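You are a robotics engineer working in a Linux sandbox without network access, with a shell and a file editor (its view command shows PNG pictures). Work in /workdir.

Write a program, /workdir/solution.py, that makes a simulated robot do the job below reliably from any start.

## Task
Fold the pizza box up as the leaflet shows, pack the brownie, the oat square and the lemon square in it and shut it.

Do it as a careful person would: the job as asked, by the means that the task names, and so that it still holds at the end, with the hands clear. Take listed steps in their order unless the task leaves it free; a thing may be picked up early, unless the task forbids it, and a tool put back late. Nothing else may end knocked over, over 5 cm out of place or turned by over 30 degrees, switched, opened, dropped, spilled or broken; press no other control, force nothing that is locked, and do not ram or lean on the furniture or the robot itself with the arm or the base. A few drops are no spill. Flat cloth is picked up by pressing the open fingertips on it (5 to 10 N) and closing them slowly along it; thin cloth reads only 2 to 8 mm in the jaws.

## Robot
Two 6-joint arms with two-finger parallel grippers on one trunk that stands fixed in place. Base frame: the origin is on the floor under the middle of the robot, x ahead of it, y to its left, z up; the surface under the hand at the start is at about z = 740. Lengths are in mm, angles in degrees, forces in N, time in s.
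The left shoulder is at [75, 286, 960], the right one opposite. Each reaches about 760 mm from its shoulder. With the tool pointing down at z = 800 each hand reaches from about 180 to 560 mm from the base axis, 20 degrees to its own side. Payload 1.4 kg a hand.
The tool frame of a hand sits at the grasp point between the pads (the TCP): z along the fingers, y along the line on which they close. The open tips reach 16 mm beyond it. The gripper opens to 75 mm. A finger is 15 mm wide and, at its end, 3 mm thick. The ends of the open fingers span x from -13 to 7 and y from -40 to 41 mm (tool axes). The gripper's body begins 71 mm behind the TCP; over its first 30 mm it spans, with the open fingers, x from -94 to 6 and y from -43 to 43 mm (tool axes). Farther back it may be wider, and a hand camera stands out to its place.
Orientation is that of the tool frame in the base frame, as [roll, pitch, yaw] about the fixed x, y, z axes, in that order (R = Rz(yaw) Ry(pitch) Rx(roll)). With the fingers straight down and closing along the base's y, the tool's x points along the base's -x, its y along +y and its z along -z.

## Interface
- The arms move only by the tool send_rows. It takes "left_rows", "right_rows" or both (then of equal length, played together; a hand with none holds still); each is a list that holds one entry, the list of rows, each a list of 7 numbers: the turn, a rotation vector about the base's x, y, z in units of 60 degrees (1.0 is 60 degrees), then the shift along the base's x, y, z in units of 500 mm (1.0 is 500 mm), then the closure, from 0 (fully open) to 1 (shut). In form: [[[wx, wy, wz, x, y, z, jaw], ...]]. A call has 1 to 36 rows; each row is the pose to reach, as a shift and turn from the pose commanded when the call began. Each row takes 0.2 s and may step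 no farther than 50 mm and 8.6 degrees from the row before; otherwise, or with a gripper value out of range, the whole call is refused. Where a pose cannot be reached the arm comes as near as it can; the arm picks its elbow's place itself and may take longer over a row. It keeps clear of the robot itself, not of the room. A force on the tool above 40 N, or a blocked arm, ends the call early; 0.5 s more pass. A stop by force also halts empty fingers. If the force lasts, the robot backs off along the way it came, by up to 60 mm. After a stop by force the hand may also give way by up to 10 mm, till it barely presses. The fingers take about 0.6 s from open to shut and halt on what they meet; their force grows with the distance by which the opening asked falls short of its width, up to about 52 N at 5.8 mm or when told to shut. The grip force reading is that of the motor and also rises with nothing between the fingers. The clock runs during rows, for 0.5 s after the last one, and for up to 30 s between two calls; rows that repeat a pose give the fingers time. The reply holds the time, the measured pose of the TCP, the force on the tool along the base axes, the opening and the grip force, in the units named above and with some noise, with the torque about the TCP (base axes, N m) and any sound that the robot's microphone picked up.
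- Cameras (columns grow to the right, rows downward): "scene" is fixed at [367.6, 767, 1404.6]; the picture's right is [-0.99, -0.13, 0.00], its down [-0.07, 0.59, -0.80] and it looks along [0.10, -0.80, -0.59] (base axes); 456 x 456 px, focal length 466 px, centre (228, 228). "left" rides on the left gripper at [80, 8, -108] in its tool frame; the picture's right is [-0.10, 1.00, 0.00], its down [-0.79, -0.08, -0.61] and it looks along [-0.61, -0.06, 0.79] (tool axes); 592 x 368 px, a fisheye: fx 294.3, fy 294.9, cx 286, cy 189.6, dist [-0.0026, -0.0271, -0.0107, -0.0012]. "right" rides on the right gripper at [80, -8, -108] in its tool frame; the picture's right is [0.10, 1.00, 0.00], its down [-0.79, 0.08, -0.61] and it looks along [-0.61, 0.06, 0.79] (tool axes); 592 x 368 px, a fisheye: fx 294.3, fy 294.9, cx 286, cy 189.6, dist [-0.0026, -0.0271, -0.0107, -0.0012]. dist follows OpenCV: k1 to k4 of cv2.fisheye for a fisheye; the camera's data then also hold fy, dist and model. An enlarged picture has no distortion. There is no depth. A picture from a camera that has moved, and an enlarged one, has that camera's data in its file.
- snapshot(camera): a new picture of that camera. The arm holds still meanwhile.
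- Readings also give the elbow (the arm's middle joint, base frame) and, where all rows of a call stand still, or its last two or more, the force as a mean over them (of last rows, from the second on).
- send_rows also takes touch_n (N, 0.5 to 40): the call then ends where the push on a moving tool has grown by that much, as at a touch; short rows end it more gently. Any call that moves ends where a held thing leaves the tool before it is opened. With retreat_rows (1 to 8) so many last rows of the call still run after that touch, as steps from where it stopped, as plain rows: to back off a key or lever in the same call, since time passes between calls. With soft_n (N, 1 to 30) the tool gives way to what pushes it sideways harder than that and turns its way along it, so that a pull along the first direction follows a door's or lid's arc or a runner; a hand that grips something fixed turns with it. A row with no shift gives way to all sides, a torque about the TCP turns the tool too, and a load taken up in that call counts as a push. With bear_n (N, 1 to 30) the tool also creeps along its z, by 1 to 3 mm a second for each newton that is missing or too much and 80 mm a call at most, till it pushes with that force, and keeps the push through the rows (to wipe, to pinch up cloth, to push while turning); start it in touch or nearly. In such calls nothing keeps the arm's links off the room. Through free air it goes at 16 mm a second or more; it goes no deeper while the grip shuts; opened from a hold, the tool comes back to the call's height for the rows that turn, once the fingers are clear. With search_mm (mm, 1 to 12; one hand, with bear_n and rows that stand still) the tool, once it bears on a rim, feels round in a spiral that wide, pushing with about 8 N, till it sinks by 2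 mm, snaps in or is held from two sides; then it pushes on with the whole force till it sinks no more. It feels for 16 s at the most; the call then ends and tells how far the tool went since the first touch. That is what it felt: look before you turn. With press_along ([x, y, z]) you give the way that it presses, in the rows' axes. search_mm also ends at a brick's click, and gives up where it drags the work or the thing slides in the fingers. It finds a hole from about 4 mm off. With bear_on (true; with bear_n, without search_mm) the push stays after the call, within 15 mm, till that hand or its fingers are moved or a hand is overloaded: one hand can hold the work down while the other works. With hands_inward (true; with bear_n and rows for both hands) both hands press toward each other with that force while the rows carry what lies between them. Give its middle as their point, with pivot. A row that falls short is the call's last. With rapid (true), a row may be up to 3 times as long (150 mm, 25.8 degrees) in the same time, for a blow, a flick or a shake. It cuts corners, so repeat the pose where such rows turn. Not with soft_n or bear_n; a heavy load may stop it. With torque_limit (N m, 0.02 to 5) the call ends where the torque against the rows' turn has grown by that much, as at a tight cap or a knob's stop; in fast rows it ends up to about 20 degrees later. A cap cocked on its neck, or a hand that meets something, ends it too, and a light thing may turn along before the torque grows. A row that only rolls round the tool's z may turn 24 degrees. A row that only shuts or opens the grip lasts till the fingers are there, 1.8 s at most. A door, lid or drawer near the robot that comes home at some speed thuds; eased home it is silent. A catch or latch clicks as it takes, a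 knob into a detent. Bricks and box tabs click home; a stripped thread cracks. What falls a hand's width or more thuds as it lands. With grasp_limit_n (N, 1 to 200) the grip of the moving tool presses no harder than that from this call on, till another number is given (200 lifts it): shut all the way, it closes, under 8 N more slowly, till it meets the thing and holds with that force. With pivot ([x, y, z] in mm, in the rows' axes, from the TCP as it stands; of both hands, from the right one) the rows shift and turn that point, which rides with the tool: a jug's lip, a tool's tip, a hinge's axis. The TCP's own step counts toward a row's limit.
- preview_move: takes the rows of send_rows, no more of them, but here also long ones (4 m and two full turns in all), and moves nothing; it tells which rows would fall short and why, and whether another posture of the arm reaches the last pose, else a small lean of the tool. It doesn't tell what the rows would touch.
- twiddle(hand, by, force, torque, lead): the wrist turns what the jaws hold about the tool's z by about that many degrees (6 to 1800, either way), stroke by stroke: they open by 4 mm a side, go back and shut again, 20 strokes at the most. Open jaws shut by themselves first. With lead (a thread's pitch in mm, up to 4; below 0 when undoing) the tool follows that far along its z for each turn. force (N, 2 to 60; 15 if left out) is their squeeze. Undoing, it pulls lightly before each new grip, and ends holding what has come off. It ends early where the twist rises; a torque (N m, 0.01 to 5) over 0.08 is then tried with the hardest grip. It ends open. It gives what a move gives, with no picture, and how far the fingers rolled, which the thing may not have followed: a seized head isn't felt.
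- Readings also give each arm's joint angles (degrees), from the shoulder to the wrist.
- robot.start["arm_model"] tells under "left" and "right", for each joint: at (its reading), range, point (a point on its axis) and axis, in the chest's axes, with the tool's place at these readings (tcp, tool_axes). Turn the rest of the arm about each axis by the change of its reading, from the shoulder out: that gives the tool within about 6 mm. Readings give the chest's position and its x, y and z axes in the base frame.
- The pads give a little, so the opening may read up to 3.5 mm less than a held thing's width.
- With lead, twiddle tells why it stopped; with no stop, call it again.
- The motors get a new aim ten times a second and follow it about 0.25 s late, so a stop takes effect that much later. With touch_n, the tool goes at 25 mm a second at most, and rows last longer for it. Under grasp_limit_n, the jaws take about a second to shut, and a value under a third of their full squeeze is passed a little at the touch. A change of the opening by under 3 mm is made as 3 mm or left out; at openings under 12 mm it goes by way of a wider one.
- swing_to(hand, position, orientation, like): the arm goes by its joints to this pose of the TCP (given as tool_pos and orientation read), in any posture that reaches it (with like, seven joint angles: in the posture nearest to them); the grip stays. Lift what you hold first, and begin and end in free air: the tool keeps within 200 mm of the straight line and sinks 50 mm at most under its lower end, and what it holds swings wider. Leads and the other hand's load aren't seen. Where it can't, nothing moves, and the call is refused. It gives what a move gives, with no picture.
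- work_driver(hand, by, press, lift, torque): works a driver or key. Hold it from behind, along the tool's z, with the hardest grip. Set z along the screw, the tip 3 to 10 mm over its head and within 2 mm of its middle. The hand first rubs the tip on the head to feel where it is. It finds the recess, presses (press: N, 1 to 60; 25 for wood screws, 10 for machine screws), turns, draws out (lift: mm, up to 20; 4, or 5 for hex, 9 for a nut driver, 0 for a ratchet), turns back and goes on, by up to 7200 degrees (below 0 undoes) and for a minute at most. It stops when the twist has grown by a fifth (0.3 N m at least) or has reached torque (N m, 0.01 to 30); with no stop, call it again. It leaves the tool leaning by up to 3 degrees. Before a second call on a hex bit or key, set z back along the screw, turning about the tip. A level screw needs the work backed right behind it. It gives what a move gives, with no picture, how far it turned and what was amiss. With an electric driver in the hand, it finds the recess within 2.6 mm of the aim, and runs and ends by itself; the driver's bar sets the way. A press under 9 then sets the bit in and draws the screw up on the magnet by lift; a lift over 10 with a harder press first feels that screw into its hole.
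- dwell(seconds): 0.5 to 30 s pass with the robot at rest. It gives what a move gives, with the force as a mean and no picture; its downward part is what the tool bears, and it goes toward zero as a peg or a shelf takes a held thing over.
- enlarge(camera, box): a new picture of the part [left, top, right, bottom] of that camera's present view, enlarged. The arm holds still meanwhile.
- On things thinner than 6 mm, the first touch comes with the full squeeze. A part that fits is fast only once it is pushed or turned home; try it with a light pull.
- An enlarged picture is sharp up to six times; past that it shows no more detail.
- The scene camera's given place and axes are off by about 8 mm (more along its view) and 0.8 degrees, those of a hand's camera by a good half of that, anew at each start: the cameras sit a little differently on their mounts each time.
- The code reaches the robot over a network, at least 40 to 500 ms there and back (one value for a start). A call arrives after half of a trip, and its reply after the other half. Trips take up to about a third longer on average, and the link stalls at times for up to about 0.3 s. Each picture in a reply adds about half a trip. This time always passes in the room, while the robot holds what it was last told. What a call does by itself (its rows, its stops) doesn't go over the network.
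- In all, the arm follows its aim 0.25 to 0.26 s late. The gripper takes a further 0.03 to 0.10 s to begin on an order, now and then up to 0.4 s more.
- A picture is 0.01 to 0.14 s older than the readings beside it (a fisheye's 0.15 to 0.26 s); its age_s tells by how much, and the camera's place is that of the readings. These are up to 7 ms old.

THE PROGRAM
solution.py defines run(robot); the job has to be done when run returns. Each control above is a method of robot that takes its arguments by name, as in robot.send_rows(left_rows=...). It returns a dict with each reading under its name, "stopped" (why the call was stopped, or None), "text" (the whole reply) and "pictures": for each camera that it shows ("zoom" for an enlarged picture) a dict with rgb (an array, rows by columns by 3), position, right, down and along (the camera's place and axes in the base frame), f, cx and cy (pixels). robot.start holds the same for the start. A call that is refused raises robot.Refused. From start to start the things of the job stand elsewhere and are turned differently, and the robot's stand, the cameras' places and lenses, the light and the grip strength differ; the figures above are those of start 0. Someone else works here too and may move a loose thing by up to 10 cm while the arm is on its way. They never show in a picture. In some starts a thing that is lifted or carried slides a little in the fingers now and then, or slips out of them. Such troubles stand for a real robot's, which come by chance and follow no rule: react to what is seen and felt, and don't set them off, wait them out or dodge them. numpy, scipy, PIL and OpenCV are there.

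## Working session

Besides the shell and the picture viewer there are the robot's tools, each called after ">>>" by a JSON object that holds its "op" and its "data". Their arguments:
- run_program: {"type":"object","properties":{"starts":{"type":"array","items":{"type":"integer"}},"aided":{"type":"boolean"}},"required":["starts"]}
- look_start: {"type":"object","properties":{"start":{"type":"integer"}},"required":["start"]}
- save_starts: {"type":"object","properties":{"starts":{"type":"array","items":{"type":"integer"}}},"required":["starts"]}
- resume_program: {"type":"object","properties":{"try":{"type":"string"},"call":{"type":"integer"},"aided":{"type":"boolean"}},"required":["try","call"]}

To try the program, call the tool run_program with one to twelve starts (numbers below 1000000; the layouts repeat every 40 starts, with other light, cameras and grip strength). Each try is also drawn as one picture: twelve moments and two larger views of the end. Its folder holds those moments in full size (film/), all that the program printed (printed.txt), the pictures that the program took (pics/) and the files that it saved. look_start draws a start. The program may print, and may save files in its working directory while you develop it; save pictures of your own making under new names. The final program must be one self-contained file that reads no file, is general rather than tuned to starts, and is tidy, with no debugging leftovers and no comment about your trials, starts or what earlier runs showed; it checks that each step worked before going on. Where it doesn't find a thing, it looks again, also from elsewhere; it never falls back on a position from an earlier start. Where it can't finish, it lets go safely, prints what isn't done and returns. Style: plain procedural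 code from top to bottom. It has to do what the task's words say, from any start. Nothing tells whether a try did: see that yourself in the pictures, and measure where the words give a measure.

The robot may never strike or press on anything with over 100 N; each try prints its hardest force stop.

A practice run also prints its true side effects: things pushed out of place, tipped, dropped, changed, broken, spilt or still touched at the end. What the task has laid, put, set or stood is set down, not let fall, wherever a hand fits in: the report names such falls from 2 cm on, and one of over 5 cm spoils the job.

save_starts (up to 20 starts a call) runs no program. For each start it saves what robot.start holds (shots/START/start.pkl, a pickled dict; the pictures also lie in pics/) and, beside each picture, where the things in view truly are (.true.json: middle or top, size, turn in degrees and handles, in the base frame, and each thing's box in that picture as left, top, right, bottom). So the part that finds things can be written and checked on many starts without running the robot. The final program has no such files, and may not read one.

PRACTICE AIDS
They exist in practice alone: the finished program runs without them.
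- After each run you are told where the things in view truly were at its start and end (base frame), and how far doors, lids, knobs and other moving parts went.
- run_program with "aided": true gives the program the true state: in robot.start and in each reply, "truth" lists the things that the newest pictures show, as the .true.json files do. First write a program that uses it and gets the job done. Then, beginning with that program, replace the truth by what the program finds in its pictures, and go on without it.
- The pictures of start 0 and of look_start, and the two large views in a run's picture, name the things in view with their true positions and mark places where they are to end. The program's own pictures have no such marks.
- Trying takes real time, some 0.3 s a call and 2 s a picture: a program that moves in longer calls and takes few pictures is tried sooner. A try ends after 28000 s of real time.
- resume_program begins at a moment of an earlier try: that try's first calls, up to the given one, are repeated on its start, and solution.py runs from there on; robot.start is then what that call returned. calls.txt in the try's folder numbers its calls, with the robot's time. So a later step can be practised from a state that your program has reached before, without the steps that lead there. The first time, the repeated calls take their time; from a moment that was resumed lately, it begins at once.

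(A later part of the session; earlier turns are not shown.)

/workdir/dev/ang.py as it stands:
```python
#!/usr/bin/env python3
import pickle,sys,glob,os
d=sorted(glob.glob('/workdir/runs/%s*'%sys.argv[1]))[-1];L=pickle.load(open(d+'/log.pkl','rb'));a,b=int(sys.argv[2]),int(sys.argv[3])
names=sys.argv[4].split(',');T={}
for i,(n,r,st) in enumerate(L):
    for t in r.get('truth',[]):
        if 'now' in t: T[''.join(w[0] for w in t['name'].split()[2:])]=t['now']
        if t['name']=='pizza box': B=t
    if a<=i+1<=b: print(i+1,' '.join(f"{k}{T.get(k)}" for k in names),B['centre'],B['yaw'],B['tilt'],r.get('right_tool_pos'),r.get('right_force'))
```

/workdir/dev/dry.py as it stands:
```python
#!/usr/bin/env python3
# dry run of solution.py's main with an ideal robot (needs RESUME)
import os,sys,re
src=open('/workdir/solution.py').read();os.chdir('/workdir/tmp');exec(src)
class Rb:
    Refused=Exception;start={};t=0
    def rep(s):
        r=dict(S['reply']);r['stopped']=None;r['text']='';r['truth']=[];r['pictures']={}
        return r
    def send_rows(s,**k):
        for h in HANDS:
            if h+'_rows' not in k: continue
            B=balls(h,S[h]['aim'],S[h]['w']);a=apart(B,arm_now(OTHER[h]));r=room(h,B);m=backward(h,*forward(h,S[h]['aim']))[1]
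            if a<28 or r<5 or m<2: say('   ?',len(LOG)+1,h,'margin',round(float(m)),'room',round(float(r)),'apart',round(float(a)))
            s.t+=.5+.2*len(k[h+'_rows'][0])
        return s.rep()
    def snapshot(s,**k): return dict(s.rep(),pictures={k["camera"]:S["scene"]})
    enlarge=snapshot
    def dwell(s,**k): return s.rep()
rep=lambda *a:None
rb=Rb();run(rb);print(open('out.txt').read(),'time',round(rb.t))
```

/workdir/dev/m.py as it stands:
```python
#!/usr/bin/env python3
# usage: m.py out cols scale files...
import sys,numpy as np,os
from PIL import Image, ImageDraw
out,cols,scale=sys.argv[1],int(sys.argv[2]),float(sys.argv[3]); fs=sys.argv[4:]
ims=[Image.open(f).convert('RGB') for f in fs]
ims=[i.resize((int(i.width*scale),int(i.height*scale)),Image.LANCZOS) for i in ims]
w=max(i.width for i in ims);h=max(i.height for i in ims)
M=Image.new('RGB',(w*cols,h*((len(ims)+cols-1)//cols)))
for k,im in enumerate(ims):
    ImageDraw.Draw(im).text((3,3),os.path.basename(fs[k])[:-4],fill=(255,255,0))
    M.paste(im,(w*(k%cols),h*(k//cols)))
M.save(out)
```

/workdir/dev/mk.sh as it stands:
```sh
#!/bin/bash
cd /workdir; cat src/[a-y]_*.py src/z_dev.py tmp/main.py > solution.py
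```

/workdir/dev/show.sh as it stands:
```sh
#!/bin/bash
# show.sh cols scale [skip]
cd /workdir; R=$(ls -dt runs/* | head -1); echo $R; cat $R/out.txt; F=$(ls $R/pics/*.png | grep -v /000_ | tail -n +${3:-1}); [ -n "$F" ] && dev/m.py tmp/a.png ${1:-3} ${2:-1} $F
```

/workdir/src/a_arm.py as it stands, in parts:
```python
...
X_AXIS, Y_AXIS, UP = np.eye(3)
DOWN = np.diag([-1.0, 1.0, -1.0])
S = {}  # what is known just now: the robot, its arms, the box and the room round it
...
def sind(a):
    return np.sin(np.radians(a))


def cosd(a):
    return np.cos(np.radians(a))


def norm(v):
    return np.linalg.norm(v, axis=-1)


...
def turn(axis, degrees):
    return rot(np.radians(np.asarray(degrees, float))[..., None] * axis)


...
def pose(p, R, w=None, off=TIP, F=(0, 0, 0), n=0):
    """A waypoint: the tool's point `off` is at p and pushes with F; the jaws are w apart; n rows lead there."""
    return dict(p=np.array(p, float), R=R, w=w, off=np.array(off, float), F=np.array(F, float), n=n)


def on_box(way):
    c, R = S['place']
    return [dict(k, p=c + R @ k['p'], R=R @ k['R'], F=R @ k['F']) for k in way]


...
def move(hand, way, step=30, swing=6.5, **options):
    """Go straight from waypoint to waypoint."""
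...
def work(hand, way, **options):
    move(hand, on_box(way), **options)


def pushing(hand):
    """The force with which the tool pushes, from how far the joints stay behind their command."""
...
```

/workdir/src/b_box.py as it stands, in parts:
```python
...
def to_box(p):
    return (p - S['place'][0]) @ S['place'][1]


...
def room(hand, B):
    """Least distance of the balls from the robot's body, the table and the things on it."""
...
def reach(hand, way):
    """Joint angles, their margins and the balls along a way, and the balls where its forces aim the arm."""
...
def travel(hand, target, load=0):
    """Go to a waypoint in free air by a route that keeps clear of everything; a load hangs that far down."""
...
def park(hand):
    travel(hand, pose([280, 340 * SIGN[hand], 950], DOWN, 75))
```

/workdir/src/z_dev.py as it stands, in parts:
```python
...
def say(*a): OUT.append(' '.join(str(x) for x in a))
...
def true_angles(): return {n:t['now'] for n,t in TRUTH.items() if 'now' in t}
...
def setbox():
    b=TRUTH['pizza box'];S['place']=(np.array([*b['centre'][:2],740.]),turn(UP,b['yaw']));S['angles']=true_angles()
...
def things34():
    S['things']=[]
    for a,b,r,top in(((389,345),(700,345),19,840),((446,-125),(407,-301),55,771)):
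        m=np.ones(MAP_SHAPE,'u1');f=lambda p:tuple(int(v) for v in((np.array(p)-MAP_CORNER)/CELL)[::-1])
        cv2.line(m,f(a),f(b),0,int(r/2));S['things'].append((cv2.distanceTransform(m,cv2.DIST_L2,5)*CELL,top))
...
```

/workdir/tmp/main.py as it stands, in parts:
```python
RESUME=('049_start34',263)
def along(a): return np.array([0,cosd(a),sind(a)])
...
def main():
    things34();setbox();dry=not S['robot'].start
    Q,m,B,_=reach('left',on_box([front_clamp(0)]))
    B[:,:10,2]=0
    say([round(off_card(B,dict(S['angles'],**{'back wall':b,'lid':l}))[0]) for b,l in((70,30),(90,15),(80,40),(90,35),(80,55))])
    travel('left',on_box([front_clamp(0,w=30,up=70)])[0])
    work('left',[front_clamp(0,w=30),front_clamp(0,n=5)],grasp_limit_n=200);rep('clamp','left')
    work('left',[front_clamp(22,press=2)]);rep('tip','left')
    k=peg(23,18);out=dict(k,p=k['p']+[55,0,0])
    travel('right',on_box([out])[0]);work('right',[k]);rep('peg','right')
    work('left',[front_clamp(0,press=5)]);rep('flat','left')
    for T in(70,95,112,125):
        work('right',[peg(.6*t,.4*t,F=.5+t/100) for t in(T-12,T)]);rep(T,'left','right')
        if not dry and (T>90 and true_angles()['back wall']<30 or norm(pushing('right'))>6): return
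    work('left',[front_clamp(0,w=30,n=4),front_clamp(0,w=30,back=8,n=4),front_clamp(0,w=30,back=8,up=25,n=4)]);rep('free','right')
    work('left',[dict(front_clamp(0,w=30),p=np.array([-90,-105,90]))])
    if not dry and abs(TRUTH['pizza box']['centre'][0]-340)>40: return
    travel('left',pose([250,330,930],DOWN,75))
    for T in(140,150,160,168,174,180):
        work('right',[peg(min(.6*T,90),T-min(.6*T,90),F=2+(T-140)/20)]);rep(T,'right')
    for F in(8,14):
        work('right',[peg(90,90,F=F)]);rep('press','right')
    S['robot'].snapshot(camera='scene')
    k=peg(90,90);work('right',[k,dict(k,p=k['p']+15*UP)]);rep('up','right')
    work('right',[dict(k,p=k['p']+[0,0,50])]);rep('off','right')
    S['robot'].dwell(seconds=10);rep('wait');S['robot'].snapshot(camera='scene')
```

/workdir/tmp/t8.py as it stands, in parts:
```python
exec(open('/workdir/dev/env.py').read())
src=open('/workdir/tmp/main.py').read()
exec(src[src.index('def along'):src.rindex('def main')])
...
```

>>> {"op": "resume_program", "data": {"try": "049_start34", "call": 263, "aided": true}}

```text
start 34: the program ran to its end; ended at 814 s after 8 calls; force stops 0; side effects: bake box front is still touched; bake box inner is still touched; bake box lid is still touched; picture: runs/050_start34/film.png
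truly, at the start (base frame, mm): pizza box middle [347.0, 99.0, 741.0], turned -90.0 degrees; brownie middle [446.0, -125.0, 761.0], turned 171.0 degrees; pizza box inside top [348.0, 99.0, 743.0], turned -90.0 degrees; oat square middle [426.0, -213.0, 761.0], turned 161.0 degrees; lemon square middle [407.0, -301.0, 761.0], turned 170.0 degrees; pizza box right front ear middle [239.0, -1.0, 741.0], turned to -0.0 degrees (shut 90.0, open 0.0); pizza box front wall middle [241.0, 99.0, 741.0], turned to -0.0 degrees (shut 90.0, open 0.0); pizza box wall top middle [215.0, 99.0, 741.0], turned to -0.0 degrees (shut 90.0, open 0.0); pizza box right side middle [347.0, -2.0, 741.0], turned to 0.0 degrees (shut 90.0, open 0.0); pizza box inner wall middle [188.0, 99.0, 741.0], turned to -0.0 degrees (shut 90.0, open 0.0); pizza box left front ear middle [239.0, 199.0, 741.0], turned to -0.0 degrees (shut 90.0, open 0.0); pizza box left side middle [347.0, 199.0, 741.0], turned to 0.0 degrees (shut 90.0, open 0.0); pizza box right back ear middle [451.0, -1.0, 741.0], turned to 0.0 degrees (shut 90.0, open 0.0); pizza box back wall middle [452.0, 99.0, 741.0], turned to -0.0 degrees (shut 90.0, open 0.0); serving board middle [426.0, -213.0, 746.0], turned 167.0 degrees; pizza box left back ear middle [451.0, 199.0, 741.0], turned to 0.0 degrees (shut 90.0, open 0.0)
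truly, at the end (base frame, mm): pizza box middle [344.0, 148.0, 742.0], turned -90.0 degrees; brownie middle [446.0, -125.0, 761.0], turned 171.0 degrees; pizza box inside top [345.0, 148.0, 744.0], turned -90.0 degrees; oat square middle [426.0, -213.0, 761.0], turned 161.0 degrees; lemon square middle [407.0, -301.0, 761.0], turned 170.0 degrees; pizza box wall top middle [266.0, 149.0, 789.0], turned to 86.2 degrees (shut 90.0, open 0.0); pizza box inner wall middle [269.0, 149.0, 766.0], turned to 94.4 degrees (shut 90.0, open 0.0); pizza box front wall middle [262.0, 149.0, 765.0], turned to 90.5 degrees (shut 90.0, open 0.0); pizza box right lid wing middle [420.0, 76.0, 870.0], turned to 91.3 degrees (shut 90.0, open 0.0); pizza box lid middle [439.0, 148.0, 866.0], turned to 9.8 degrees (shut 90.0, open 0.0); pizza box lid flap middle [423.0, 148.0, 942.0], turned to 92.0 degrees (shut 90.0, open 0.0); pizza box left side middle [344.0, 224.0, 766.0], turned to 91.3 degrees (shut 90.0, open 0.0); pizza box right side middle [343.0, 72.0, 766.0], turned to 90.5 degrees (shut 90.0, open 0.0); pizza box right back ear middle [422.0, 98.0, 766.0], turned to 88.9 degrees (shut 90.0, open 0.0); pizza box left lid wing middle [421.0, 219.0, 869.0], turned to 93.0 degrees (shut 90.0, open 0.0); pizza box back wall middle [430.0, 148.0, 766.0], turned to 77.1 degrees (shut 90.0, open 0.0)
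truly, parts that move: pizza box right front ear turns from 90 (shut) to 0 (open) degrees: -0 at the start, -0 to 90 on the way, 89.9 at the end; pizza box front wall turns from 90 (shut) to 0 (open) degrees: -0 at the start, -0 to 90.5 on the way, 90.5 at the end; pizza box wall top turns from 90 (shut) to 0 (open) degrees: -0 at the start, -0 to 87.3 on the way, 86.2 at the end; pizza box right side turns from 90 (shut) to 0 (open) degrees: 0 at the start, 0 to 90.6 on the way, 90.5 at the end; pizza box inner wall turns from 90 (shut) to 0 (open) degrees: -0 at the start, -0 to 94.7 on the way, 94.4 at the end; pizza box left front ear turns from 90 (shut) to 0 (open) degrees: -0 at the start, -0 to -0 on the way, -0 at the end; pizza box left side turns from 90 (shut) to 0 (open) degrees: 0 at the start, 0 to 91.3 on the way, 91.3 at the end; pizza box right back ear turns from 90 (shut) to 0 (open) degrees: 0 at the start, 0 to 166.9 on the way, 88.9 at the end
```

```bash
cd /workdir; dev/show.sh 2 1.5
```

```text
runs/050_start34
[31, 23, 21, 16, 5]
265 clamp l -14,-78,32 e0,-3,-2 F1,0,-0 w8.9 | 342,148,-90 fw90 iw94 lbe87 lfe90 llw93 ls91 lf92 rbe88 rfe90 rlw91 rs91 wt86
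266 tip l -14,-91,31 e-0,-2,-1 F0,0,-2 w8.9 | 336,149,-90 t21 bw-2
268 peg r 45,218,84 e-1,0,1 F-1,0,-0 w0.0 | 336,149,-90 t21 
269 flat l -14,-78,32 e-1,-1,-2 F-2,-1,-2 w8.9 | 344,148,-90 t1 bw29 l11
270 70 l -14,-78,32 e-1,-1,-2 F-2,-1,-2 w8.9 r 45,169,133 e3,-0,-8 F-2,-0,1 w0.0 | 343,148,-90 t1 
271 95 l -14,-78,32 e-1,-1,-2 F-2,-1,-2 w8.9 r 45,113,154 e3,-4,-10 F-3,-0,-1 w0.0 | 344,148,-90 t1 l10ls: cannot access 'runs/050_start34/pics/*.png': No such file or directory
```

```bash
cd /workdir && python3 - <<'E'
s=open('/workdir/tmp/main.py').read()
s=s.replace("RESUME=('049_start34',263)","RESUME=('050_start34',271)")
a=s.index("    Q,m,B,_=reach('left'");b=s.index("    for T in(70,95")
s=s[:a]+s[b:]
s=s.replace("for T in(70,95,112,125)","for T in(112,125)").replace("(T>90 and true_angles()['back wall']<30 or norm(pushing('right'))>6)","norm(pushing('right'))>7").replace("things34();setbox();","things34();")
open('/workdir/tmp/main.py','w').write(s)
E
dev/mk.sh; python3 dev/dry.py
```

```text
 time 18
```

>>> {"op": "resume_program", "data": {"try": "050_start34", "call": 271, "aided": true}}

```text
start 34: the program ran to its end; ended at 831 s after 13 calls; force stops 0; side effects: none; picture: runs/051_start34/film.png
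truly, at the start (base frame, mm): pizza box middle [347.0, 99.0, 741.0], turned -90.0 degrees; brownie middle [446.0, -125.0, 761.0], turned 171.0 degrees; pizza box inside top [348.0, 99.0, 743.0], turned -90.0 degrees; oat square middle [426.0, -213.0, 761.0], turned 161.0 degrees; lemon square middle [407.0, -301.0, 761.0], turned 170.0 degrees; pizza box right front ear middle [239.0, -1.0, 741.0], turned to -0.0 degrees (shut 90.0, open 0.0); pizza box front wall middle [241.0, 99.0, 741.0], turned to -0.0 degrees (shut 90.0, open 0.0); pizza box wall top middle [215.0, 99.0, 741.0], turned to -0.0 degrees (shut 90.0, open 0.0); pizza box right side middle [347.0, -2.0, 741.0], turned to 0.0 degrees (shut 90.0, open 0.0); pizza box inner wall middle [188.0, 99.0, 741.0], turned to -0.0 degrees (shut 90.0, open 0.0); pizza box left front ear middle [239.0, 199.0, 741.0], turned to -0.0 degrees (shut 90.0, open 0.0); pizza box left side middle [347.0, 199.0, 741.0], turned to 0.0 degrees (shut 90.0, open 0.0); pizza box right back ear middle [451.0, -1.0, 741.0], turned to 0.0 degrees (shut 90.0, open 0.0); pizza box back wall middle [452.0, 99.0, 741.0], turned to -0.0 degrees (shut 90.0, open 0.0); serving board middle [426.0, -213.0, 746.0], turned 167.0 degrees; pizza box left back ear middle [451.0, 199.0, 741.0], turned to 0.0 degrees (shut 90.0, open 0.0)
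truly, at the end (base frame, mm): pizza box middle [211.0, 216.0, 741.0], turned -122.0 degrees; brownie middle [446.0, -125.0, 761.0], turned 171.0 degrees; pizza box inside top [213.0, 215.0, 743.0], turned -122.0 degrees; oat square middle [426.0, -213.0, 761.0], turned 161.0 degrees; lemon square middle [407.0, -301.0, 761.0], turned 170.0 degrees; pizza box right back ear middle [252.0, 132.0, 765.0], turned to 87.9 degrees (shut 90.0, open 0.0); pizza box right lid wing middle [298.0, 78.0, 850.0], turned to 91.3 degrees (shut 90.0, open 0.0); pizza box back wall middle [295.0, 164.0, 758.0], turned to 44.0 degrees (shut 90.0, open 0.0); pizza box lid middle [347.0, 132.0, 837.0], turned to 10.7 degrees (shut 90.0, open 0.0); pizza box right side middle [171.0, 151.0, 765.0], turned to 90.5 degrees (shut 90.0, open 0.0); pizza box left back ear middle [305.0, 217.0, 764.0], turned to 87.7 degrees (shut 90.0, open 0.0); pizza box lid flap middle [371.0, 117.0, 910.0], turned to 92.0 degrees (shut 90.0, open 0.0); pizza box left side middle [251.0, 281.0, 765.0], turned to 91.2 degrees (shut 90.0, open 0.0); pizza box left lid wing middle [373.0, 199.0, 850.0], turned to 92.9 degrees (shut 90.0, open 0.0); pizza box wall top middle [144.0, 257.0, 789.0], turned to 85.0 degrees (shut 90.0, open 0.0); carbon cartridge middle [389.0, 345.0, 790.0], turned -90.0 degrees
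truly, parts that move: pizza box right front ear turns from 90 (shut) to 0 (open) degrees: -0 at the start, -0 to -0 on the way, -0 at the end; pizza box front wall turns from 90 (shut) to 0 (open) degrees: -0 at the start, -0 to 90.5 on the way, 89.4 at the end; pizza box wall top turns from 90 (shut) to 0 (open) degrees: -0 at the start, -0 to 87.2 on the way, 85 at the end; pizza box right side turns from 90 (shut) to 0 (open) degrees: 0 at the start, 0 to 90.6 on the way, 90.5 at the end; pizza box inner wall turns from 90 (shut) to 0 (open) degrees: -0 at the start, -0 to -0 on the way, -0 at the end; pizza box left front ear turns from 90 (shut) to 0 (open) degrees: -0 at the start, -0 to -0 on the way, -0 at the end; pizza box left side turns from 90 (shut) to 0 (open) degrees: 0 at the start, 0 to 91.3 on the way, 91.2 at the end; pizza box right back ear turns from 90 (shut) to 0 (open) degrees: 0 at the start, 0 to 90.1 on the way, 87.9 at the end
```

```bash
cd /workdir; dev/show.sh 2 1.5
```

```text
runs/051_start34
272 112 l -14,-78,32 e-1,-2,-2 F-2,-0,-2 w8.9 r 45,69,153 e4,-3,-11 F-2,-1,-1 w0.0 | 343,148,-91 t1 bw90 fw90 iw94 lbe90 lfe90 llw93 ls91 l14 lf92 rbe90 rfe90 rlw91 rs90 wt86
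273 125 l -14,-78,32 e-1,-3,-2 F-1,-0,-3 w8.9 r 45,36,143 e5,-2,-11 F-2,-1,-2 w0.0 | 342,147,-91 t1 l31
274 free r 45,36,143 e4,-4,-11 F-2,-1,-2 w0.0 | 332,150,-95 l26
277 140 r 45,4,124 e6,-11,-13 F-1,-0,-1 w0.0 | 217,210,-119 bw53 lbe88 l12 rbe88
278 150 r 45,-13,109 e11,-15,-19 F-2,0,-2 w0.0 | 212,213,-122 
279 160 r 45,-22,91 e11,-13,-21 F-1,-0,-2 w0.0 | 211,216,-122 bw51
280 168 r 45,-27,76 e16,-14,-25 F-2,0,-2 w0.0 | 211,216,-122 bw44 l11
281 174 r 45,-29,65 e18,-14,-27 F-2,0,-2 w0.0 | 211,216,-122 
282 180 r 45,-30,53 e20,-13,-28 F-2,0,-2 w0.0 | 211,216,-122 
283 press r 45,-30,53 e34,-20,-46 F-1,-0,-2 w0.0 | 211,216,-122 
!! 284 right hand out of reach, approached as far as the arm can: row 1 (row 1: the arm would meet the robot's body; short by 4.0 mm and 1.0 degrees)
d(hand, np.vstack([aims] + [aims[-1]] * wait), list(W) + [W[-1]] * wait, **options)
    ~~~~^^^^^^^^^^^^^^^^^^^^^^^^^^^^^^^^^^^^^^^^^^^^^^^^^^^^^^^^^^^^^^^^^^^^^^^^^^^^^^^^^^
  File "solution.py", line 181, in send
    raise Setback(reply['stopped'] or 'the %s arm fell short' % hand)
<run_path>.Setback: the right arm fell short
ls: cannot access 'runs/051_start34/pics/*.png': No such file or directory
```

```bash
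cd /workdir
cat > tmp/main.py <<'E'
RESUME=('050_start34',271)
def along(a): return np.array([0,cosd(a),sind(a)])
def peg(bw,lid,r=112,F=0,gap=0,x=25):
    T=bw+lid;n=along(T+90);slope=np.clip((T-80)*.6,0,50);yaw=np.interp(T,[50,95],[15,0])
    R=turn(UP,-yaw)@turn(Y_AXIS,90-slope)@turn(UP,90)@DOWN
    edge=(72-x)*R[:,2]@n/R[0,2]+7*abs(R[:,0]@n)+(72-x)*.3*abs(R[:,1]@n)
    p=np.array([x,81.6,1.5])+47.3*along(bw)+r*along(T)-(max(4,edge)+1.5+gap)*n
    return pose(p,R,0,F=F*n)
def at_T(T,**k): return peg(min(.8*T,90),T-min(.8*T,90),**k)
def front_clamp(tip,pitch=27,w=0,up=0,press=0,n=0,back=0):
    R=turn(X_AXIS,tip)@turn(Y_AXIS,-pitch)@turn(UP,180)@DOWN
    hinge=np.array([0,-83,0])
    return pose(hinge+turn(X_AXIS,tip)@([-14,-78.2-back,32]-hinge)+up*UP,R,w,F=-press*UP,n=n)
def pack(name,spot):
    t=TRUTH[name];c=np.array([*t['centre'][:2],755.5]);best=(-99,)
    for pitch in(15,25,35):
        put=on_box([pose([*spot,z],turn(Y_AXIS,pitch)@turn(UP,180)@DOWN,w,n=n) for z,w,n in((62,0,0),(14,0,0),(5.5,0,2),(5.5,55,3),(70,55,0))])
        for yaw in t['yaw']+np.arange(4)*90:
            R=turn(UP,yaw)@turn(Y_AXIS,-pitch)@DOWN
            get=[pose(c+z*UP,R,w) for z,w in((50,75),(8,75),(0,75))]
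            Q,m,B,_=reach('right',get+put);B[:3,:10,2]+=30
            sc=min(m.min()*3,room('right',B).min()*2,40)-abs(pitch-22)/5-np.degrees(abs(Q[0,5]-Q[3,5]))/30
            if sc>best[0]: best=(sc,get,put,pitch,yaw,m)
    sc,get,put,pitch,yaw,m=best;say(name,sc,pitch,yaw,m)
    travel('right',get[0]);move('right',get[1:]);move('right',[dict(get[2],w=0,n=2)],grasp_limit_n=4,wait=3);rep('grip','right')
    say('force',S['reply']['right_gripper_force'])
    move('right',[dict(get[2],w=0,p=c+47*UP),put[0]]);rep('over','right')
    move('right',put[1:3]);rep('down','right');move('right',put[3:]);say(to_box(np.array(TRUTH[name]['centre'])),TRUTH[name]['yaw'])
def main():
    things34();dry=not S['robot'].start
    if dry: globals()['setbox']=lambda:0
    work('right',[at_T(T,x=45) for T in(80,65,45)]);k=at_T(45,x=45);work('right',[dict(k,p=k['p']+[60,0,0])])
    work('left',[front_clamp(0,w=30,n=3),front_clamp(0,w=30,up=60)]);rep('pass1');park('left');setbox()
    for name,spot in(('brownie',(0,-28)),('oat square',(-36,31)),('lemon square',(36,31))): pack(name,spot)
    setbox();rep('packed');k=at_T(42);travel('right',on_box([dict(k,p=k['p']+[80,0,0])])[0])
    travel('left',on_box([front_clamp(0,w=30,up=60)])[0])
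    work('left',[front_clamp(0,w=30),front_clamp(0,n=5),front_clamp(0,press=4)],grasp_limit_n=200);rep('clamp','left')
    work('right',[k]+[at_T(T,F=(T-40)/40) for T in(55,70,85,100)]);rep(100,'left','right')
    for T in(122,135):
        work('right',[at_T(t,F=2) for t in(T-10,T)]);rep(T,'left','right')
        if not dry and norm(pushing('right'))>7: return
    work('left',[front_clamp(0,w=16,n=3),front_clamp(0,w=16,up=22,back=2),front_clamp(0,w=16,up=22,back=20),front_clamp(0,w=16,back=20,up=-5)]);rep('free','right')
    if not dry and abs(TRUTH['pizza box']['centre'][0]-340)>40: return
    work('left',[front_clamp(0,w=16,back=32,up=-5)])
    for T in(150,160,166,172,180):
        work('right',[at_T(T,F=2.5)]);rep(T,'right')
    work('right',[at_T(180,F=7)]);rep('press','right')
    S['robot'].snapshot(camera='left')
    k=at_T(180);work('right',[k,dict(k,p=k['p']+15*UP)]);rep('up','right')
    work('right',[dict(k,p=k['p']+[0,0,40])]);rep('off','right')
    S['robot'].dwell(seconds=10);rep('wait');S['robot'].snapshot(camera='scene')
E
dev/mk.sh; python3 dev/dry.py
```

```text
brownie 26.281447588401104 25 441.0 [52.9 59.5 59.5 33.2 36.9 37.3 37.3 32.3]
   ? 278 right margin 60 room -6 apart 373
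force 13.8
   ? 279 right margin 60 room -6 apart 384
[271.2 105.7  21. ] 171.0
oat square 23.173265537350673 35 431.0 [55.2 54.8 54.5 20.8 23.6 23.9 23.9 20.1]
   ? 284 right margin 54 room -6 apart 461
force 13.8
   ? 285 right margin 54 room -6 apart 475
[359.5  87.3  21. ] 161.0
lemon square 25.738676660114002 25 350.0 [46.1 43.2 42.8 29.9 33.6 34.  34.  29. ]
   ? 290 right margin 43 room -6 apart 523
force 13.8
   ? 291 right margin 43 room -6 apart 523
[447.8  69.8  21. ] 170.0
 time 70
```

>>> {"op": "resume_program", "data": {"try": "050_start34", "call": 271, "aided": true}}

```text
start 34: the program ran to its end; ended at 908 s after 41 calls; force stops 0; side effects: bake box roll is still touched; picture: runs/052_start34/film.png
truly, at the start (base frame, mm): pizza box middle [347.0, 99.0, 741.0], turned -90.0 degrees; brownie middle [446.0, -125.0, 761.0], turned 171.0 degrees; pizza box inside top [348.0, 99.0, 743.0], turned -90.0 degrees; oat square middle [426.0, -213.0, 761.0], turned 161.0 degrees; lemon square middle [407.0, -301.0, 761.0], turned 170.0 degrees; pizza box right front ear middle [239.0, -1.0, 741.0], turned to -0.0 degrees (shut 90.0, open 0.0); pizza box front wall middle [241.0, 99.0, 741.0], turned to -0.0 degrees (shut 90.0, open 0.0); pizza box wall top middle [215.0, 99.0, 741.0], turned to -0.0 degrees (shut 90.0, open 0.0); pizza box right side middle [347.0, -2.0, 741.0], turned to 0.0 degrees (shut 90.0, open 0.0); pizza box inner wall middle [188.0, 99.0, 741.0], turned to -0.0 degrees (shut 90.0, open 0.0); pizza box left front ear middle [239.0, 199.0, 741.0], turned to -0.0 degrees (shut 90.0, open 0.0); pizza box left side middle [347.0, 199.0, 741.0], turned to 0.0 degrees (shut 90.0, open 0.0); pizza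 box right back ear middle [451.0, -1.0, 741.0], turned to 0.0 degrees (shut 90.0, open 0.0); pizza box back wall middle [452.0, 99.0, 741.0], turned to -0.0 degrees (shut 90.0, open 0.0); serving board middle [426.0, -213.0, 746.0], turned 167.0 degrees; pizza box left back ear middle [451.0, 199.0, 741.0], turned to 0.0 degrees (shut 90.0, open 0.0)
truly, at the end (base frame, mm): pizza box middle [352.0, 136.0, 741.0], turned -87.0 degrees; brownie middle [324.0, 132.0, 752.0], turned -177.0 degrees; pizza box inside top [354.0, 136.0, 743.0], turned -87.0 degrees; oat square middle [382.0, 167.0, 752.0], turned -176.0 degrees; lemon square middle [386.0, 98.0, 752.0], turned -86.0 degrees; pizza box wall top middle [274.0, 131.0, 789.0], turned to 84.1 degrees (shut 90.0, open 0.0); pizza box front wall middle [271.0, 131.0, 765.0], turned to 89.4 degrees (shut 90.0, open 0.0); pizza box inner wall middle [278.0, 132.0, 766.0], turned to 95.0 degrees (shut 90.0, open 0.0); pizza box right front ear middle [277.0, 84.0, 765.0], turned to 89.6 degrees (shut 90.0, open 0.0); pizza box right side middle [357.0, 60.0, 765.0], turned to 90.5 degrees (shut 90.0, open 0.0); pizza box left side middle [348.0, 212.0, 765.0], turned to 91.2 degrees (shut 90.0, open 0.0); pizza box right back ear middle [434.0, 91.0, 765.0], turned to 87.8 degrees (shut 90.0, open 0.0); pizza box left back ear middle [429.0, 190.0, 764.0], turned to 87.1 degrees (shut 90.0, open 0.0); pizza box back wall middle [455.0, 142.0, 752.0], turned to 25.9 degrees (shut 90.0, open 0.0); pizza box right lid wing middle [545.0, 75.0, 812.0], turned to 91.4 degrees (shut 90.0, open 0.0); carbon cartridge middle [389.0, 345.0, 790.0], turned -90.0 degrees
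truly, parts that move: pizza box right front ear turns from 90 (shut) to 0 (open) degrees: -0 at the start, -0 to 89.6 on the way, 89.6 at the end; pizza box front wall turns from 90 (shut) to 0 (open) degrees: -0 at the start, -0 to 90.5 on the way, 89.4 at the end; pizza box wall top turns from 90 (shut) to 0 (open) degrees: -0 at the start, -0 to 86.2 on the way, 84.1 at the end; pizza box right side turns from 90 (shut) to 0 (open) degrees: 0 at the start, 0 to 90.5 on the way, 90.5 at the end; pizza box inner wall turns from 90 (shut) to 0 (open) degrees: -0 at the start, -0 to 95.6 on the way, 95 at the end; pizza box left front ear turns from 90 (shut) to 0 (open) degrees: -0 at the start, -0 to -0 on the way, -0 at the end; pizza box left side turns from 90 (shut) to 0 (open) degrees: 0 at the start, 0 to 91.3 on the way, 91.2 at the end; pizza box right back ear turns from 90 (shut) to 0 (open) degrees: 0 at the start, 0 to 88.9 on the way, 87.8 at the end
```

```bash
cd /workdir; dev/show.sh 2 1.3
```

```text
runs/052_start34
274 pass1 | 347,148,-91 bw26 fw89 iw94 lbe87 lfe90 llw93 ls91 lf92 rbe88 rfe90 rlw91 rs90 wt85
brownie 26.287790643910558 25 441.0 [52.9 59.5 59.5 32.7 36.4 36.7 36.7 31.8]
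278 grip r 271,104,16 e2,-3,-5 F-0,0,-1 w39.6 | 347,148,-91 
force 4.7
279 over r -0,-28,62 e1,-1,-2 F1,-0,1 w39.6 | 347,148,-91 
280 down r -0,-28,6 e1,-3,2 F-2,1,-4 w39.6 | 347,148,-91 
[  2.5 -29.   12. ] 179.0
oat square 23.178649142603156 35 431.0 [55.2 54.8 54.5 20.1 23.  23.2 23.2 19.4]
284 grip r 360,85,16 e0,-2,-3 F-0,-0,0 w39.6 | 347,148,-91 
force 4.9
285 over r -36,31,62 e2,-1,-2 F0,-0,-1 w39.6 | 347,148,-91 
286 down r -36,31,6 e2,-3,3 F-2,1,-3 w39.6 | 347,148,-91 
[-29.6  31.5  12. ] 179.0
lemon square 25.732862132771405 25 350.0 [46.1 43.2 42.8 29.2 32.9 33.3 33.3 28.4]
290 grip r 448,68,16 e3,-3,-3 F0,1,-2 w41.4 | 347,148,-91 
force 3.5
291 over r 36,31,62 e1,-1,-2 F0,-0,0 w41.4 | 347,148,-91 
292 down r 36,31,6 e1,-3,-1 F-1,0,-3 w41.4 | 347,148,-91 
[39.5 31.7 12. ] -90.0
293 packed | 347,148,-91 
296 clamp l -14,-78,32 e-0,-2,-3 F1,-0,-5 w8.9 | 345,148,-90 iw96
297 100 l -14,-78,32 e-0,0,-3 F1,-1,-4 w8.9 r 25,79,160 e0,-9,-6 F-2,0,-0 w0.0 | 348,153,-87 
298 122 l -14,-78,32 e-0,0,-3 F1,-1,-4 w8.9 r 25,27,147 e2,-12,-11 F-1,-0,-2 w0.0 | 348,153,-88 
299 135 l -14,-78,32 e-0,0,-3 F1,-1,-4 w8.9 r 25,6,132 e4,-12,-13 F-1,-0,-1 w0.0 | 348,153,-88 
300 free r 25,6,132 e4,-12,-13 F-1,-0,-1 w0.0 | 353,136,-87 
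302 150 r 25,-13,110 e7,-11,-12 F-1,-0,-1 w0.0 | 353,136,-87 
303 160 r 25,-22,92 e9,-10,-15 F-1,-0,-1 w0.0 | 353,136,-87 
304 166 r 25,-26,81 e9,-7,-15 F-1,-0,-1 w0.0 | 353,136,-87 
305 172 r 25,-29,70 e11,-7,-15 F-2,-0,-3 w0.0 | 353,136,-87 
306 180 r 25,-30,54 e12,-5,-15 F-3,0,-2 w0.0 | 352,136,-87 
307 press r 25,-30,54 e25,-10,-36 F-1,-0,-2 w0.0 | 352,136,-87 
309 up r 25,-30,69 e0,3,-1 F0,-1,1 w0.0 | 352,136,-87 
310 off r 25,-30,94 e0,3,-2 F-0,-1,0 w0.0 | 352,136,-87 
311 wait | 352,136,-87 
```

View /workdir/tmp/a.png

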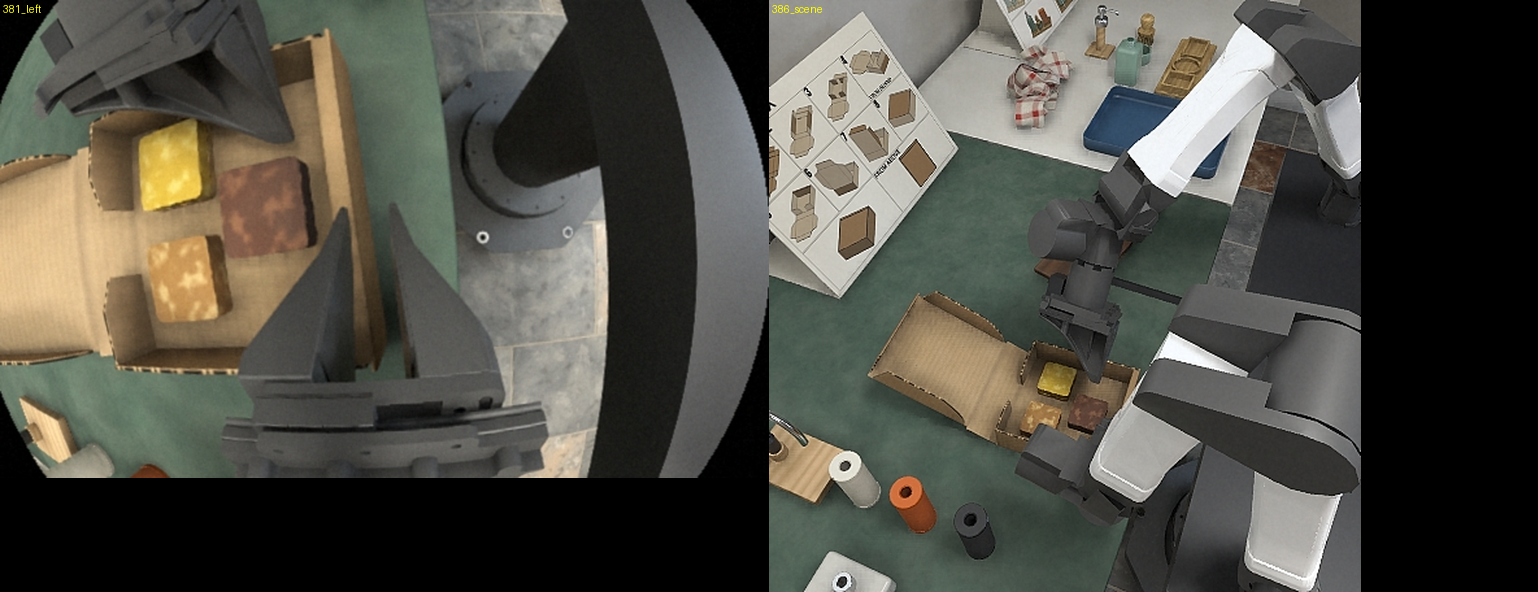

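```bash
cd /workdir && dev/ang.py 052 271 297 bw,l | cut -c1-60
```

```text
271 bw28.8 l9.8 [344.0, 148.0, 742.0] -90.0 1 [448.4, 92.6, 
272 bw41.6 l2.3 [344.0, 148.0, 742.0] -90.0 0 [552.3, 93.6, 
273 bw26.4 l-0.3 [343.0, 148.0, 742.0] -90.0 0 [550.3, 33.5,
274 bw26.3 l-0.4 [347.0, 148.0, 741.0] -91.0 0 [550.5, 33.3,
275 bw26.3 l-0.4 [347.0, 148.0, 741.0] -91.0 0 [550.6, 33.1,
276 bw26.3 l-0.4 [347.0, 148.0, 741.0] -91.0 0 [447.1, -124.
277 bw26.3 l-0.4 [347.0, 148.0, 741.0] -91.0 0 [445.9, -124.
278 bw26.3 l-0.4 [347.0, 148.0, 741.0] -91.0 0 [445.1, -125.
279 bw26.3 l-0.4 [347.0, 148.0, 741.0] -91.0 0 [314.2, 150.0
280 bw26.3 l-0.4 [347.0, 148.0, 741.0] -91.0 0 [312.6, 150.8
281 bw26.3 l-0.4 [347.0, 148.0, 741.0] -91.0 0 [315.1, 151.1
282 bw26.3 l-0.4 [347.0, 148.0, 741.0] -91.0 0 [426.0, -216.
283 bw26.3 l-0.4 [347.0, 148.0, 741.0] -91.0 0 [425.1, -216.
284 bw26.3 l-0.4 [347.0, 148.0, 741.0] -91.0 0 [424.8, -216.
285 bw26.3 l-0.4 [347.0, 148.0, 741.0] -91.0 0 [374.4, 182.6
286 bw26.3 l-0.4 [347.0, 148.0, 741.0] -91.0 0 [373.0, 183.2
287 bw26.3 l-0.4 [347.0, 148.0, 741.0] -91.0 0 [375.7, 184.7
288 bw26.3 l-0.4 [347.0, 148.0, 741.0] -91.0 0 [404.7, -297.
289 bw26.3 l-0.4 [347.0, 148.0, 741.0] -91.0 0 [404.8, -297.
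290 bw26.3 l-0.4 [347.0, 148.0, 741.0] -91.0 0 [404.7, -297.
291 bw26.3 l-0.4 [347.0, 148.0, 741.0] -91.0 0 [374.0, 112.9
292 bw26.3 l-0.4 [347.0, 148.0, 741.0] -91.0 0 [373.1, 114.2
293 bw26.3 l-0.4 [347.0, 148.0, 741.0] -91.0 0 [374.9, 114.5
294 bw26.3 l-0.4 [347.0, 148.0, 741.0] -91.0 0 [563.1, 35.1,
295 bw26.3 l-0.4 [347.0, 148.0, 741.0] -91.0 0 [563.5, 34.9,
296 bw26.0 l-0.6 [345.0, 148.0, 741.0] -90.0 0 [563.7, 34.7,
297 bw27.2 l-0.2 [348.0, 153.0, 741.0] -87.0 0 [415.1, 116.0
```

```bash
cd /workdir && cp tmp/main.py tmp/main_052.py
python3 - <<'E'
s=open('/workdir/tmp/main.py').read()
s=s.replace("RESUME=('050_start34',271)","RESUME=('052_start34',293)")
a=s.index("    work('right',[at_T(T,x=45)");b=s.index("    setbox();rep('packed')")
s=s[:a]+s[b:]
s=s.replace("front_clamp(0,press=4)],grasp_limit_n=200);rep('clamp','left')","front_clamp(12,press=2)],grasp_limit_n=200);rep('clamp','left')\n    work('right',[k]);work('left',[front_clamp(0,press=4)])").replace("work('right',[k]+[","work('right',[]+[")
open('/workdir/tmp/main.py','w').write(s)
E
dev/mk.sh; python3 dev/dry.py
```

```text
 time 26
```

>>> {"op": "resume_program", "data": {"try": "052_start34", "call": 293, "aided": true}}

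```text
start 34: the program ran to its end; ended at 910 s after 21 calls; force stops 0; side effects: bake box inner is still touched; bake box lid is still touched; bake box flap is still touched; picture: runs/053_start34/film.png
truly, at the start (base frame, mm): pizza box middle [347.0, 99.0, 741.0], turned -90.0 degrees; brownie middle [446.0, -125.0, 761.0], turned 171.0 degrees; pizza box inside top [348.0, 99.0, 743.0], turned -90.0 degrees; oat square middle [426.0, -213.0, 761.0], turned 161.0 degrees; lemon square middle [407.0, -301.0, 761.0], turned 170.0 degrees; pizza box right front ear middle [239.0, -1.0, 741.0], turned to -0.0 degrees (shut 90.0, open 0.0); pizza box front wall middle [241.0, 99.0, 741.0], turned to -0.0 degrees (shut 90.0, open 0.0); pizza box wall top middle [215.0, 99.0, 741.0], turned to -0.0 degrees (shut 90.0, open 0.0); pizza box right side middle [347.0, -2.0, 741.0], turned to 0.0 degrees (shut 90.0, open 0.0); pizza box inner wall middle [188.0, 99.0, 741.0], turned to -0.0 degrees (shut 90.0, open 0.0); pizza box left front ear middle [239.0, 199.0, 741.0], turned to -0.0 degrees (shut 90.0, open 0.0); pizza box left side middle [347.0, 199.0, 741.0], turned to 0.0 degrees (shut 90.0, open 0.0); pizza box right back ear middle [451.0, -1.0, 741.0], turned to 0.0 degrees (shut 90.0, open 0.0); pizza box back wall middle [452.0, 99.0, 741.0], turned to -0.0 degrees (shut 90.0, open 0.0); serving board middle [426.0, -213.0, 746.0], turned 167.0 degrees; pizza box left back ear middle [451.0, 199.0, 741.0], turned to 0.0 degrees (shut 90.0, open 0.0)
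truly, at the end (base frame, mm): pizza box middle [341.0, 133.0, 741.0], turned -90.0 degrees; brownie middle [313.0, 131.0, 752.0], turned -180.0 degrees; lemon square middle [373.0, 94.0, 752.0], turned -89.0 degrees; pizza box wall top middle [263.0, 133.0, 788.0], turned to 93.7 degrees (shut 90.0, open 0.0); pizza box lid middle [361.0, 133.0, 834.0], turned to 52.9 degrees (shut 90.0, open 0.0); pizza box front wall middle [260.0, 133.0, 765.0], turned to 89.4 degrees (shut 90.0, open 0.0); pizza box inner wall middle [267.0, 133.0, 765.0], turned to 85.5 degrees (shut 90.0, open 0.0); pizza box lid flap middle [282.0, 133.0, 874.0], turned to 54.6 degrees (shut 90.0, open 0.0); pizza box right lid wing middle [348.0, 61.0, 822.0], turned to 90.1 degrees (shut 90.0, open 0.0); pizza box right front ear middle [263.0, 86.0, 765.0], turned to 89.6 degrees (shut 90.0, open 0.0); pizza box left lid wing middle [348.0, 205.0, 822.0], turned to 92.2 degrees (shut 90.0, open 0.0); pizza box left side middle [341.0, 209.0, 765.0], turned to 91.2 degrees (shut 90.0, open 0.0); pizza box right side middle [342.0, 57.0, 765.0], turned to 90.5 degrees (shut 90.0, open 0.0); pizza box back wall middle [423.0, 134.0, 765.0], turned to 90.5 degrees (shut 90.0, open 0.0); pizza box right back ear middle [420.0, 84.0, 765.0], turned to 90.1 degrees (shut 90.0, open 0.0); carbon cartridge middle [389.0, 345.0, 790.0], turned -90.0 degrees
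truly, parts that move: pizza box right front ear turns from 90 (shut) to 0 (open) degrees: -0 at the start, -0 to 89.6 on the way, 89.6 at the end; pizza box front wall turns from 90 (shut) to 0 (open) degrees: -0 at the start, -0 to 90.5 on the way, 89.4 at the end; pizza box wall top turns from 90 (shut) to 0 (open) degrees: -0 at the start, -0 to 93.7 on the way, 93.7 at the end; pizza box right side turns from 90 (shut) to 0 (open) degrees: 0 at the start, 0 to 90.5 on the way, 90.5 at the end; pizza box inner wall turns from 90 (shut) to 0 (open) degrees: -0 at the start, -0 to 96.6 on the way, 85.5 at the end; pizza box left front ear turns from 90 (shut) to 0 (open) degrees: -0 at the start, -0 to -0 on the way, -0 at the end; pizza box left side turns from 90 (shut) to 0 (open) degrees: 0 at the start, 0 to 91.3 on the way, 91.2 at the end; pizza box right back ear turns from 90 (shut) to 0 (open) degrees: 0 at the start, 0 to 90.1 on the way, 90.1 at the end
```

```bash
cd /workdir; dev/show.sh 2 1.3
```

```text
runs/053_start34
293 packed | 347,148,-91 bw26 fw89 iw94 lbe87 lfe90 llw93 ls91 lf92 rbe88 rfe90 rlw91 rs90 wt85
296 clamp l -14,-85,32 e-0,-4,-2 F-0,1,-1 w8.9 | 340,151,-90 t9 iw96
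299 100 l -14,-78,32 e-1,-2,-3 F-2,-0,-0 w8.9 r 25,79,160 e-0,-6,-6 F-1,-1,-1 w0.0 | 344,149,-90 bw89 l8 rbe90
300 122 l -14,-78,32 e-1,-2,-3 F-2,-0,-1 w8.9 r 25,27,147 e1,-3,-9 F-0,-2,-1 w0.0 | 344,148,-91 l34
301 135 l -14,-78,32 e-1,-2,-3 F-2,-0,-1 w8.9 r 25,6,132 e2,-1,-6 F-1,-2,-2 w0.0 | 344,148,-91 l45
302 free r 25,6,132 e3,-2,-6 F-1,-1,-2 w0.0 | 344,136,-88 iw87 lf73 wt93
304 150 r 25,-13,110 e-2,11,6 F-3,-2,-6 w0.0 | 344,136,-88 l51 lf61
305 160 r 25,-22,92 e-6,21,20 F-4,-3,-9 w0.0 | 344,136,-88 l54 lf58
306 166 r 25,-26,81 e-9,27,29 F-5,-3,-10 w0.0 | 344,136,-88 bw87 l56 lf55
307 172 r 25,-29,70 e-14,34,33 F-5,-3,-11 w0.0 | 344,136,-88 bw82 l63 lf42
308 180 r 25,-30,54 e-19,40,45 F-6,-3,-12 w0.0 | 344,136,-88 iw86
309 press r 25,-30,54 e-18,39,42 F-7,-2,-16 w0.0 | 344,136,-88 lf40
311 up r 25,-30,69 e-18,40,33 F-2,-4,-7 w0.0 | 344,136,-88 bw84 l61 lf43
312 off r 25,-30,94 e-10,27,18 F-1,-3,-3 w0.0 | 342,134,-90 bw90 l53 lf55
313 wait | 342,133,-90 
```

```bash
cd /workdir
python3 - <<'E'
s=open('/workdir/tmp/main.py').read()
s=s.replace("RESUME=('052_start34',293)","RESUME=('053_start34',299)")
a=s.index("def main")
s=s[:a]+'''def stop(up=0,back=0,tilt=18,pitch=24):
    return pose([18,-87-back,20+up],turn(X_AXIS,tilt)@turn(Y_AXIS,-pitch)@turn(UP,180)@DOWN,0)
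def main():
    things34();dry=not S['robot'].start
    work('right',[at_T(T) for T in(85,70,55,42)])
    work('left',[front_clamp(0,w=22,n=3),front_clamp(0,w=22,up=35),stop(50,15),stop(0,15),stop()]);rep('stop','left','right')
    work('right',[at_T(T,F=(T-40)/40) for T in(55,70,85,100)]);rep(100,'left','right')
    for T in(125,145,158,165,172,180):
        work('right',[at_T(t,F=2) for t in(T-4,T)]);rep(T,'left','right')
        if not dry and norm(pushing('right'))>7: S['robot'].snapshot(camera='left');return
    work('right',[at_T(180,F=7)]);rep('press','right')
    S['robot'].snapshot(camera='left')
    k=at_T(180);work('right',[k,dict(k,p=k['p']+15*UP)]);rep('up','right')
    work('right',[dict(k,p=k['p']+[0,0,40])]);rep('off','right')
    S['robot'].dwell(seconds=10);rep('wait');S['robot'].snapshot(camera='scene')
'''
open('/workdir/tmp/main.py','w').write(s)
E
dev/mk.sh; python3 dev/dry.py
```

```text
   ? 307 right margin 62 room 74 apart 24
   ? 308 right margin 62 room 62 apart 21
   ? 309 right margin 62 room 51 apart 23
   ? 311 right margin 62 room 51 apart 23
   ? 312 right margin 62 room 61 apart 21
 time 16
```

>>> {"op": "resume_program", "data": {"try": "053_start34", "call": 299, "aided": true}}

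```text
start 34: the program ran to its end; ended at 901 s after 10 calls; force stops 0; side effects: bake box front is still touched; bake box lid is still touched; picture: runs/054_start34/film.png
truly, at the start (base frame, mm): pizza box middle [347.0, 99.0, 741.0], turned -90.0 degrees; brownie middle [446.0, -125.0, 761.0], turned 171.0 degrees; pizza box inside top [348.0, 99.0, 743.0], turned -90.0 degrees; oat square middle [426.0, -213.0, 761.0], turned 161.0 degrees; lemon square middle [407.0, -301.0, 761.0], turned 170.0 degrees; pizza box right front ear middle [239.0, -1.0, 741.0], turned to -0.0 degrees (shut 90.0, open 0.0); pizza box front wall middle [241.0, 99.0, 741.0], turned to -0.0 degrees (shut 90.0, open 0.0); pizza box wall top middle [215.0, 99.0, 741.0], turned to -0.0 degrees (shut 90.0, open 0.0); pizza box right side middle [347.0, -2.0, 741.0], turned to 0.0 degrees (shut 90.0, open 0.0); pizza box inner wall middle [188.0, 99.0, 741.0], turned to -0.0 degrees (shut 90.0, open 0.0); pizza box left front ear middle [239.0, 199.0, 741.0], turned to -0.0 degrees (shut 90.0, open 0.0); pizza box left side middle [347.0, 199.0, 741.0], turned to 0.0 degrees (shut 90.0, open 0.0); pizza box right back ear middle [451.0, -1.0, 741.0], turned to 0.0 degrees (shut 90.0, open 0.0); pizza box back wall middle [452.0, 99.0, 741.0], turned to -0.0 degrees (shut 90.0, open 0.0); serving board middle [426.0, -213.0, 746.0], turned 167.0 degrees; pizza box left back ear middle [451.0, 199.0, 741.0], turned to 0.0 degrees (shut 90.0, open 0.0)
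truly, at the end (base frame, mm): pizza box middle [344.0, 153.0, 741.0], turned -98.0 degrees; brownie middle [313.0, 155.0, 752.0], turned 173.0 degrees; pizza box right front ear middle [260.0, 118.0, 765.0], turned to 89.6 degrees (shut 90.0, open 0.0); pizza box front wall middle [263.0, 165.0, 765.0], turned to 89.4 degrees (shut 90.0, open 0.0); pizza box inner wall middle [270.0, 164.0, 766.0], turned to 95.6 degrees (shut 90.0, open 0.0); pizza box wall top middle [266.0, 164.0, 789.0], turned to 83.5 degrees (shut 90.0, open 0.0); pizza box lid middle [354.0, 152.0, 808.0], turned to 78.2 degrees (shut 90.0, open 0.0); pizza box lid flap middle [275.0, 163.0, 810.0], turned to 87.2 degrees (shut 90.0, open 0.0); pizza box right lid wing middle [336.0, 82.0, 791.0], turned to 91.3 degrees (shut 90.0, open 0.0); pizza box right side middle [333.0, 78.0, 765.0], turned to 90.5 degrees (shut 90.0, open 0.0); pizza box left lid wing middle [356.0, 224.0, 791.0], turned to 92.9 degrees (shut 90.0, open 0.0); pizza box back wall middle [426.0, 142.0, 765.0], turned to 87.0 degrees (shut 90.0, open 0.0); pizza box left side middle [354.0, 229.0, 765.0], turned to 91.2 degrees (shut 90.0, open 0.0); carbon cartridge middle [389.0, 345.0, 790.0], turned -90.0 degrees; mineral cartridge middle [474.0, 345.0, 790.0], turned -90.0 degrees; sediment cartridge middle [559.0, 345.0, 790.0], turned -90.0 degrees
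truly, parts that move: pizza box right front ear turns from 90 (shut) to 0 (open) degrees: -0 at the start, -0 to 89.6 on the way, 89.6 at the end; pizza box front wall turns from 90 (shut) to 0 (open) degrees: -0 at the start, -0 to 90.5 on the way, 89.4 at the end; pizza box wall top turns from 90 (shut) to 0 (open) degrees: -0 at the start, -0 to 85.1 on the way, 83.5 at the end; pizza box right side turns from 90 (shut) to 0 (open) degrees: 0 at the start, 0 to 90.5 on the way, 90.5 at the end; pizza box inner wall turns from 90 (shut) to 0 (open) degrees: -0 at the start, -0 to 96.6 on the way, 95.6 at the end; pizza box left front ear turns from 90 (shut) to 0 (open) degrees: -0 at the start, -0 to -0 on the way, -0 at the end; pizza box left side turns from 90 (shut) to 0 (open) degrees: 0 at the start, 0 to 91.2 on the way, 91.2 at the end; pizza box right back ear turns from 90 (shut) to 0 (open) degrees: 0 at the start, 0 to 90 on the way, 89.4 at the end
```

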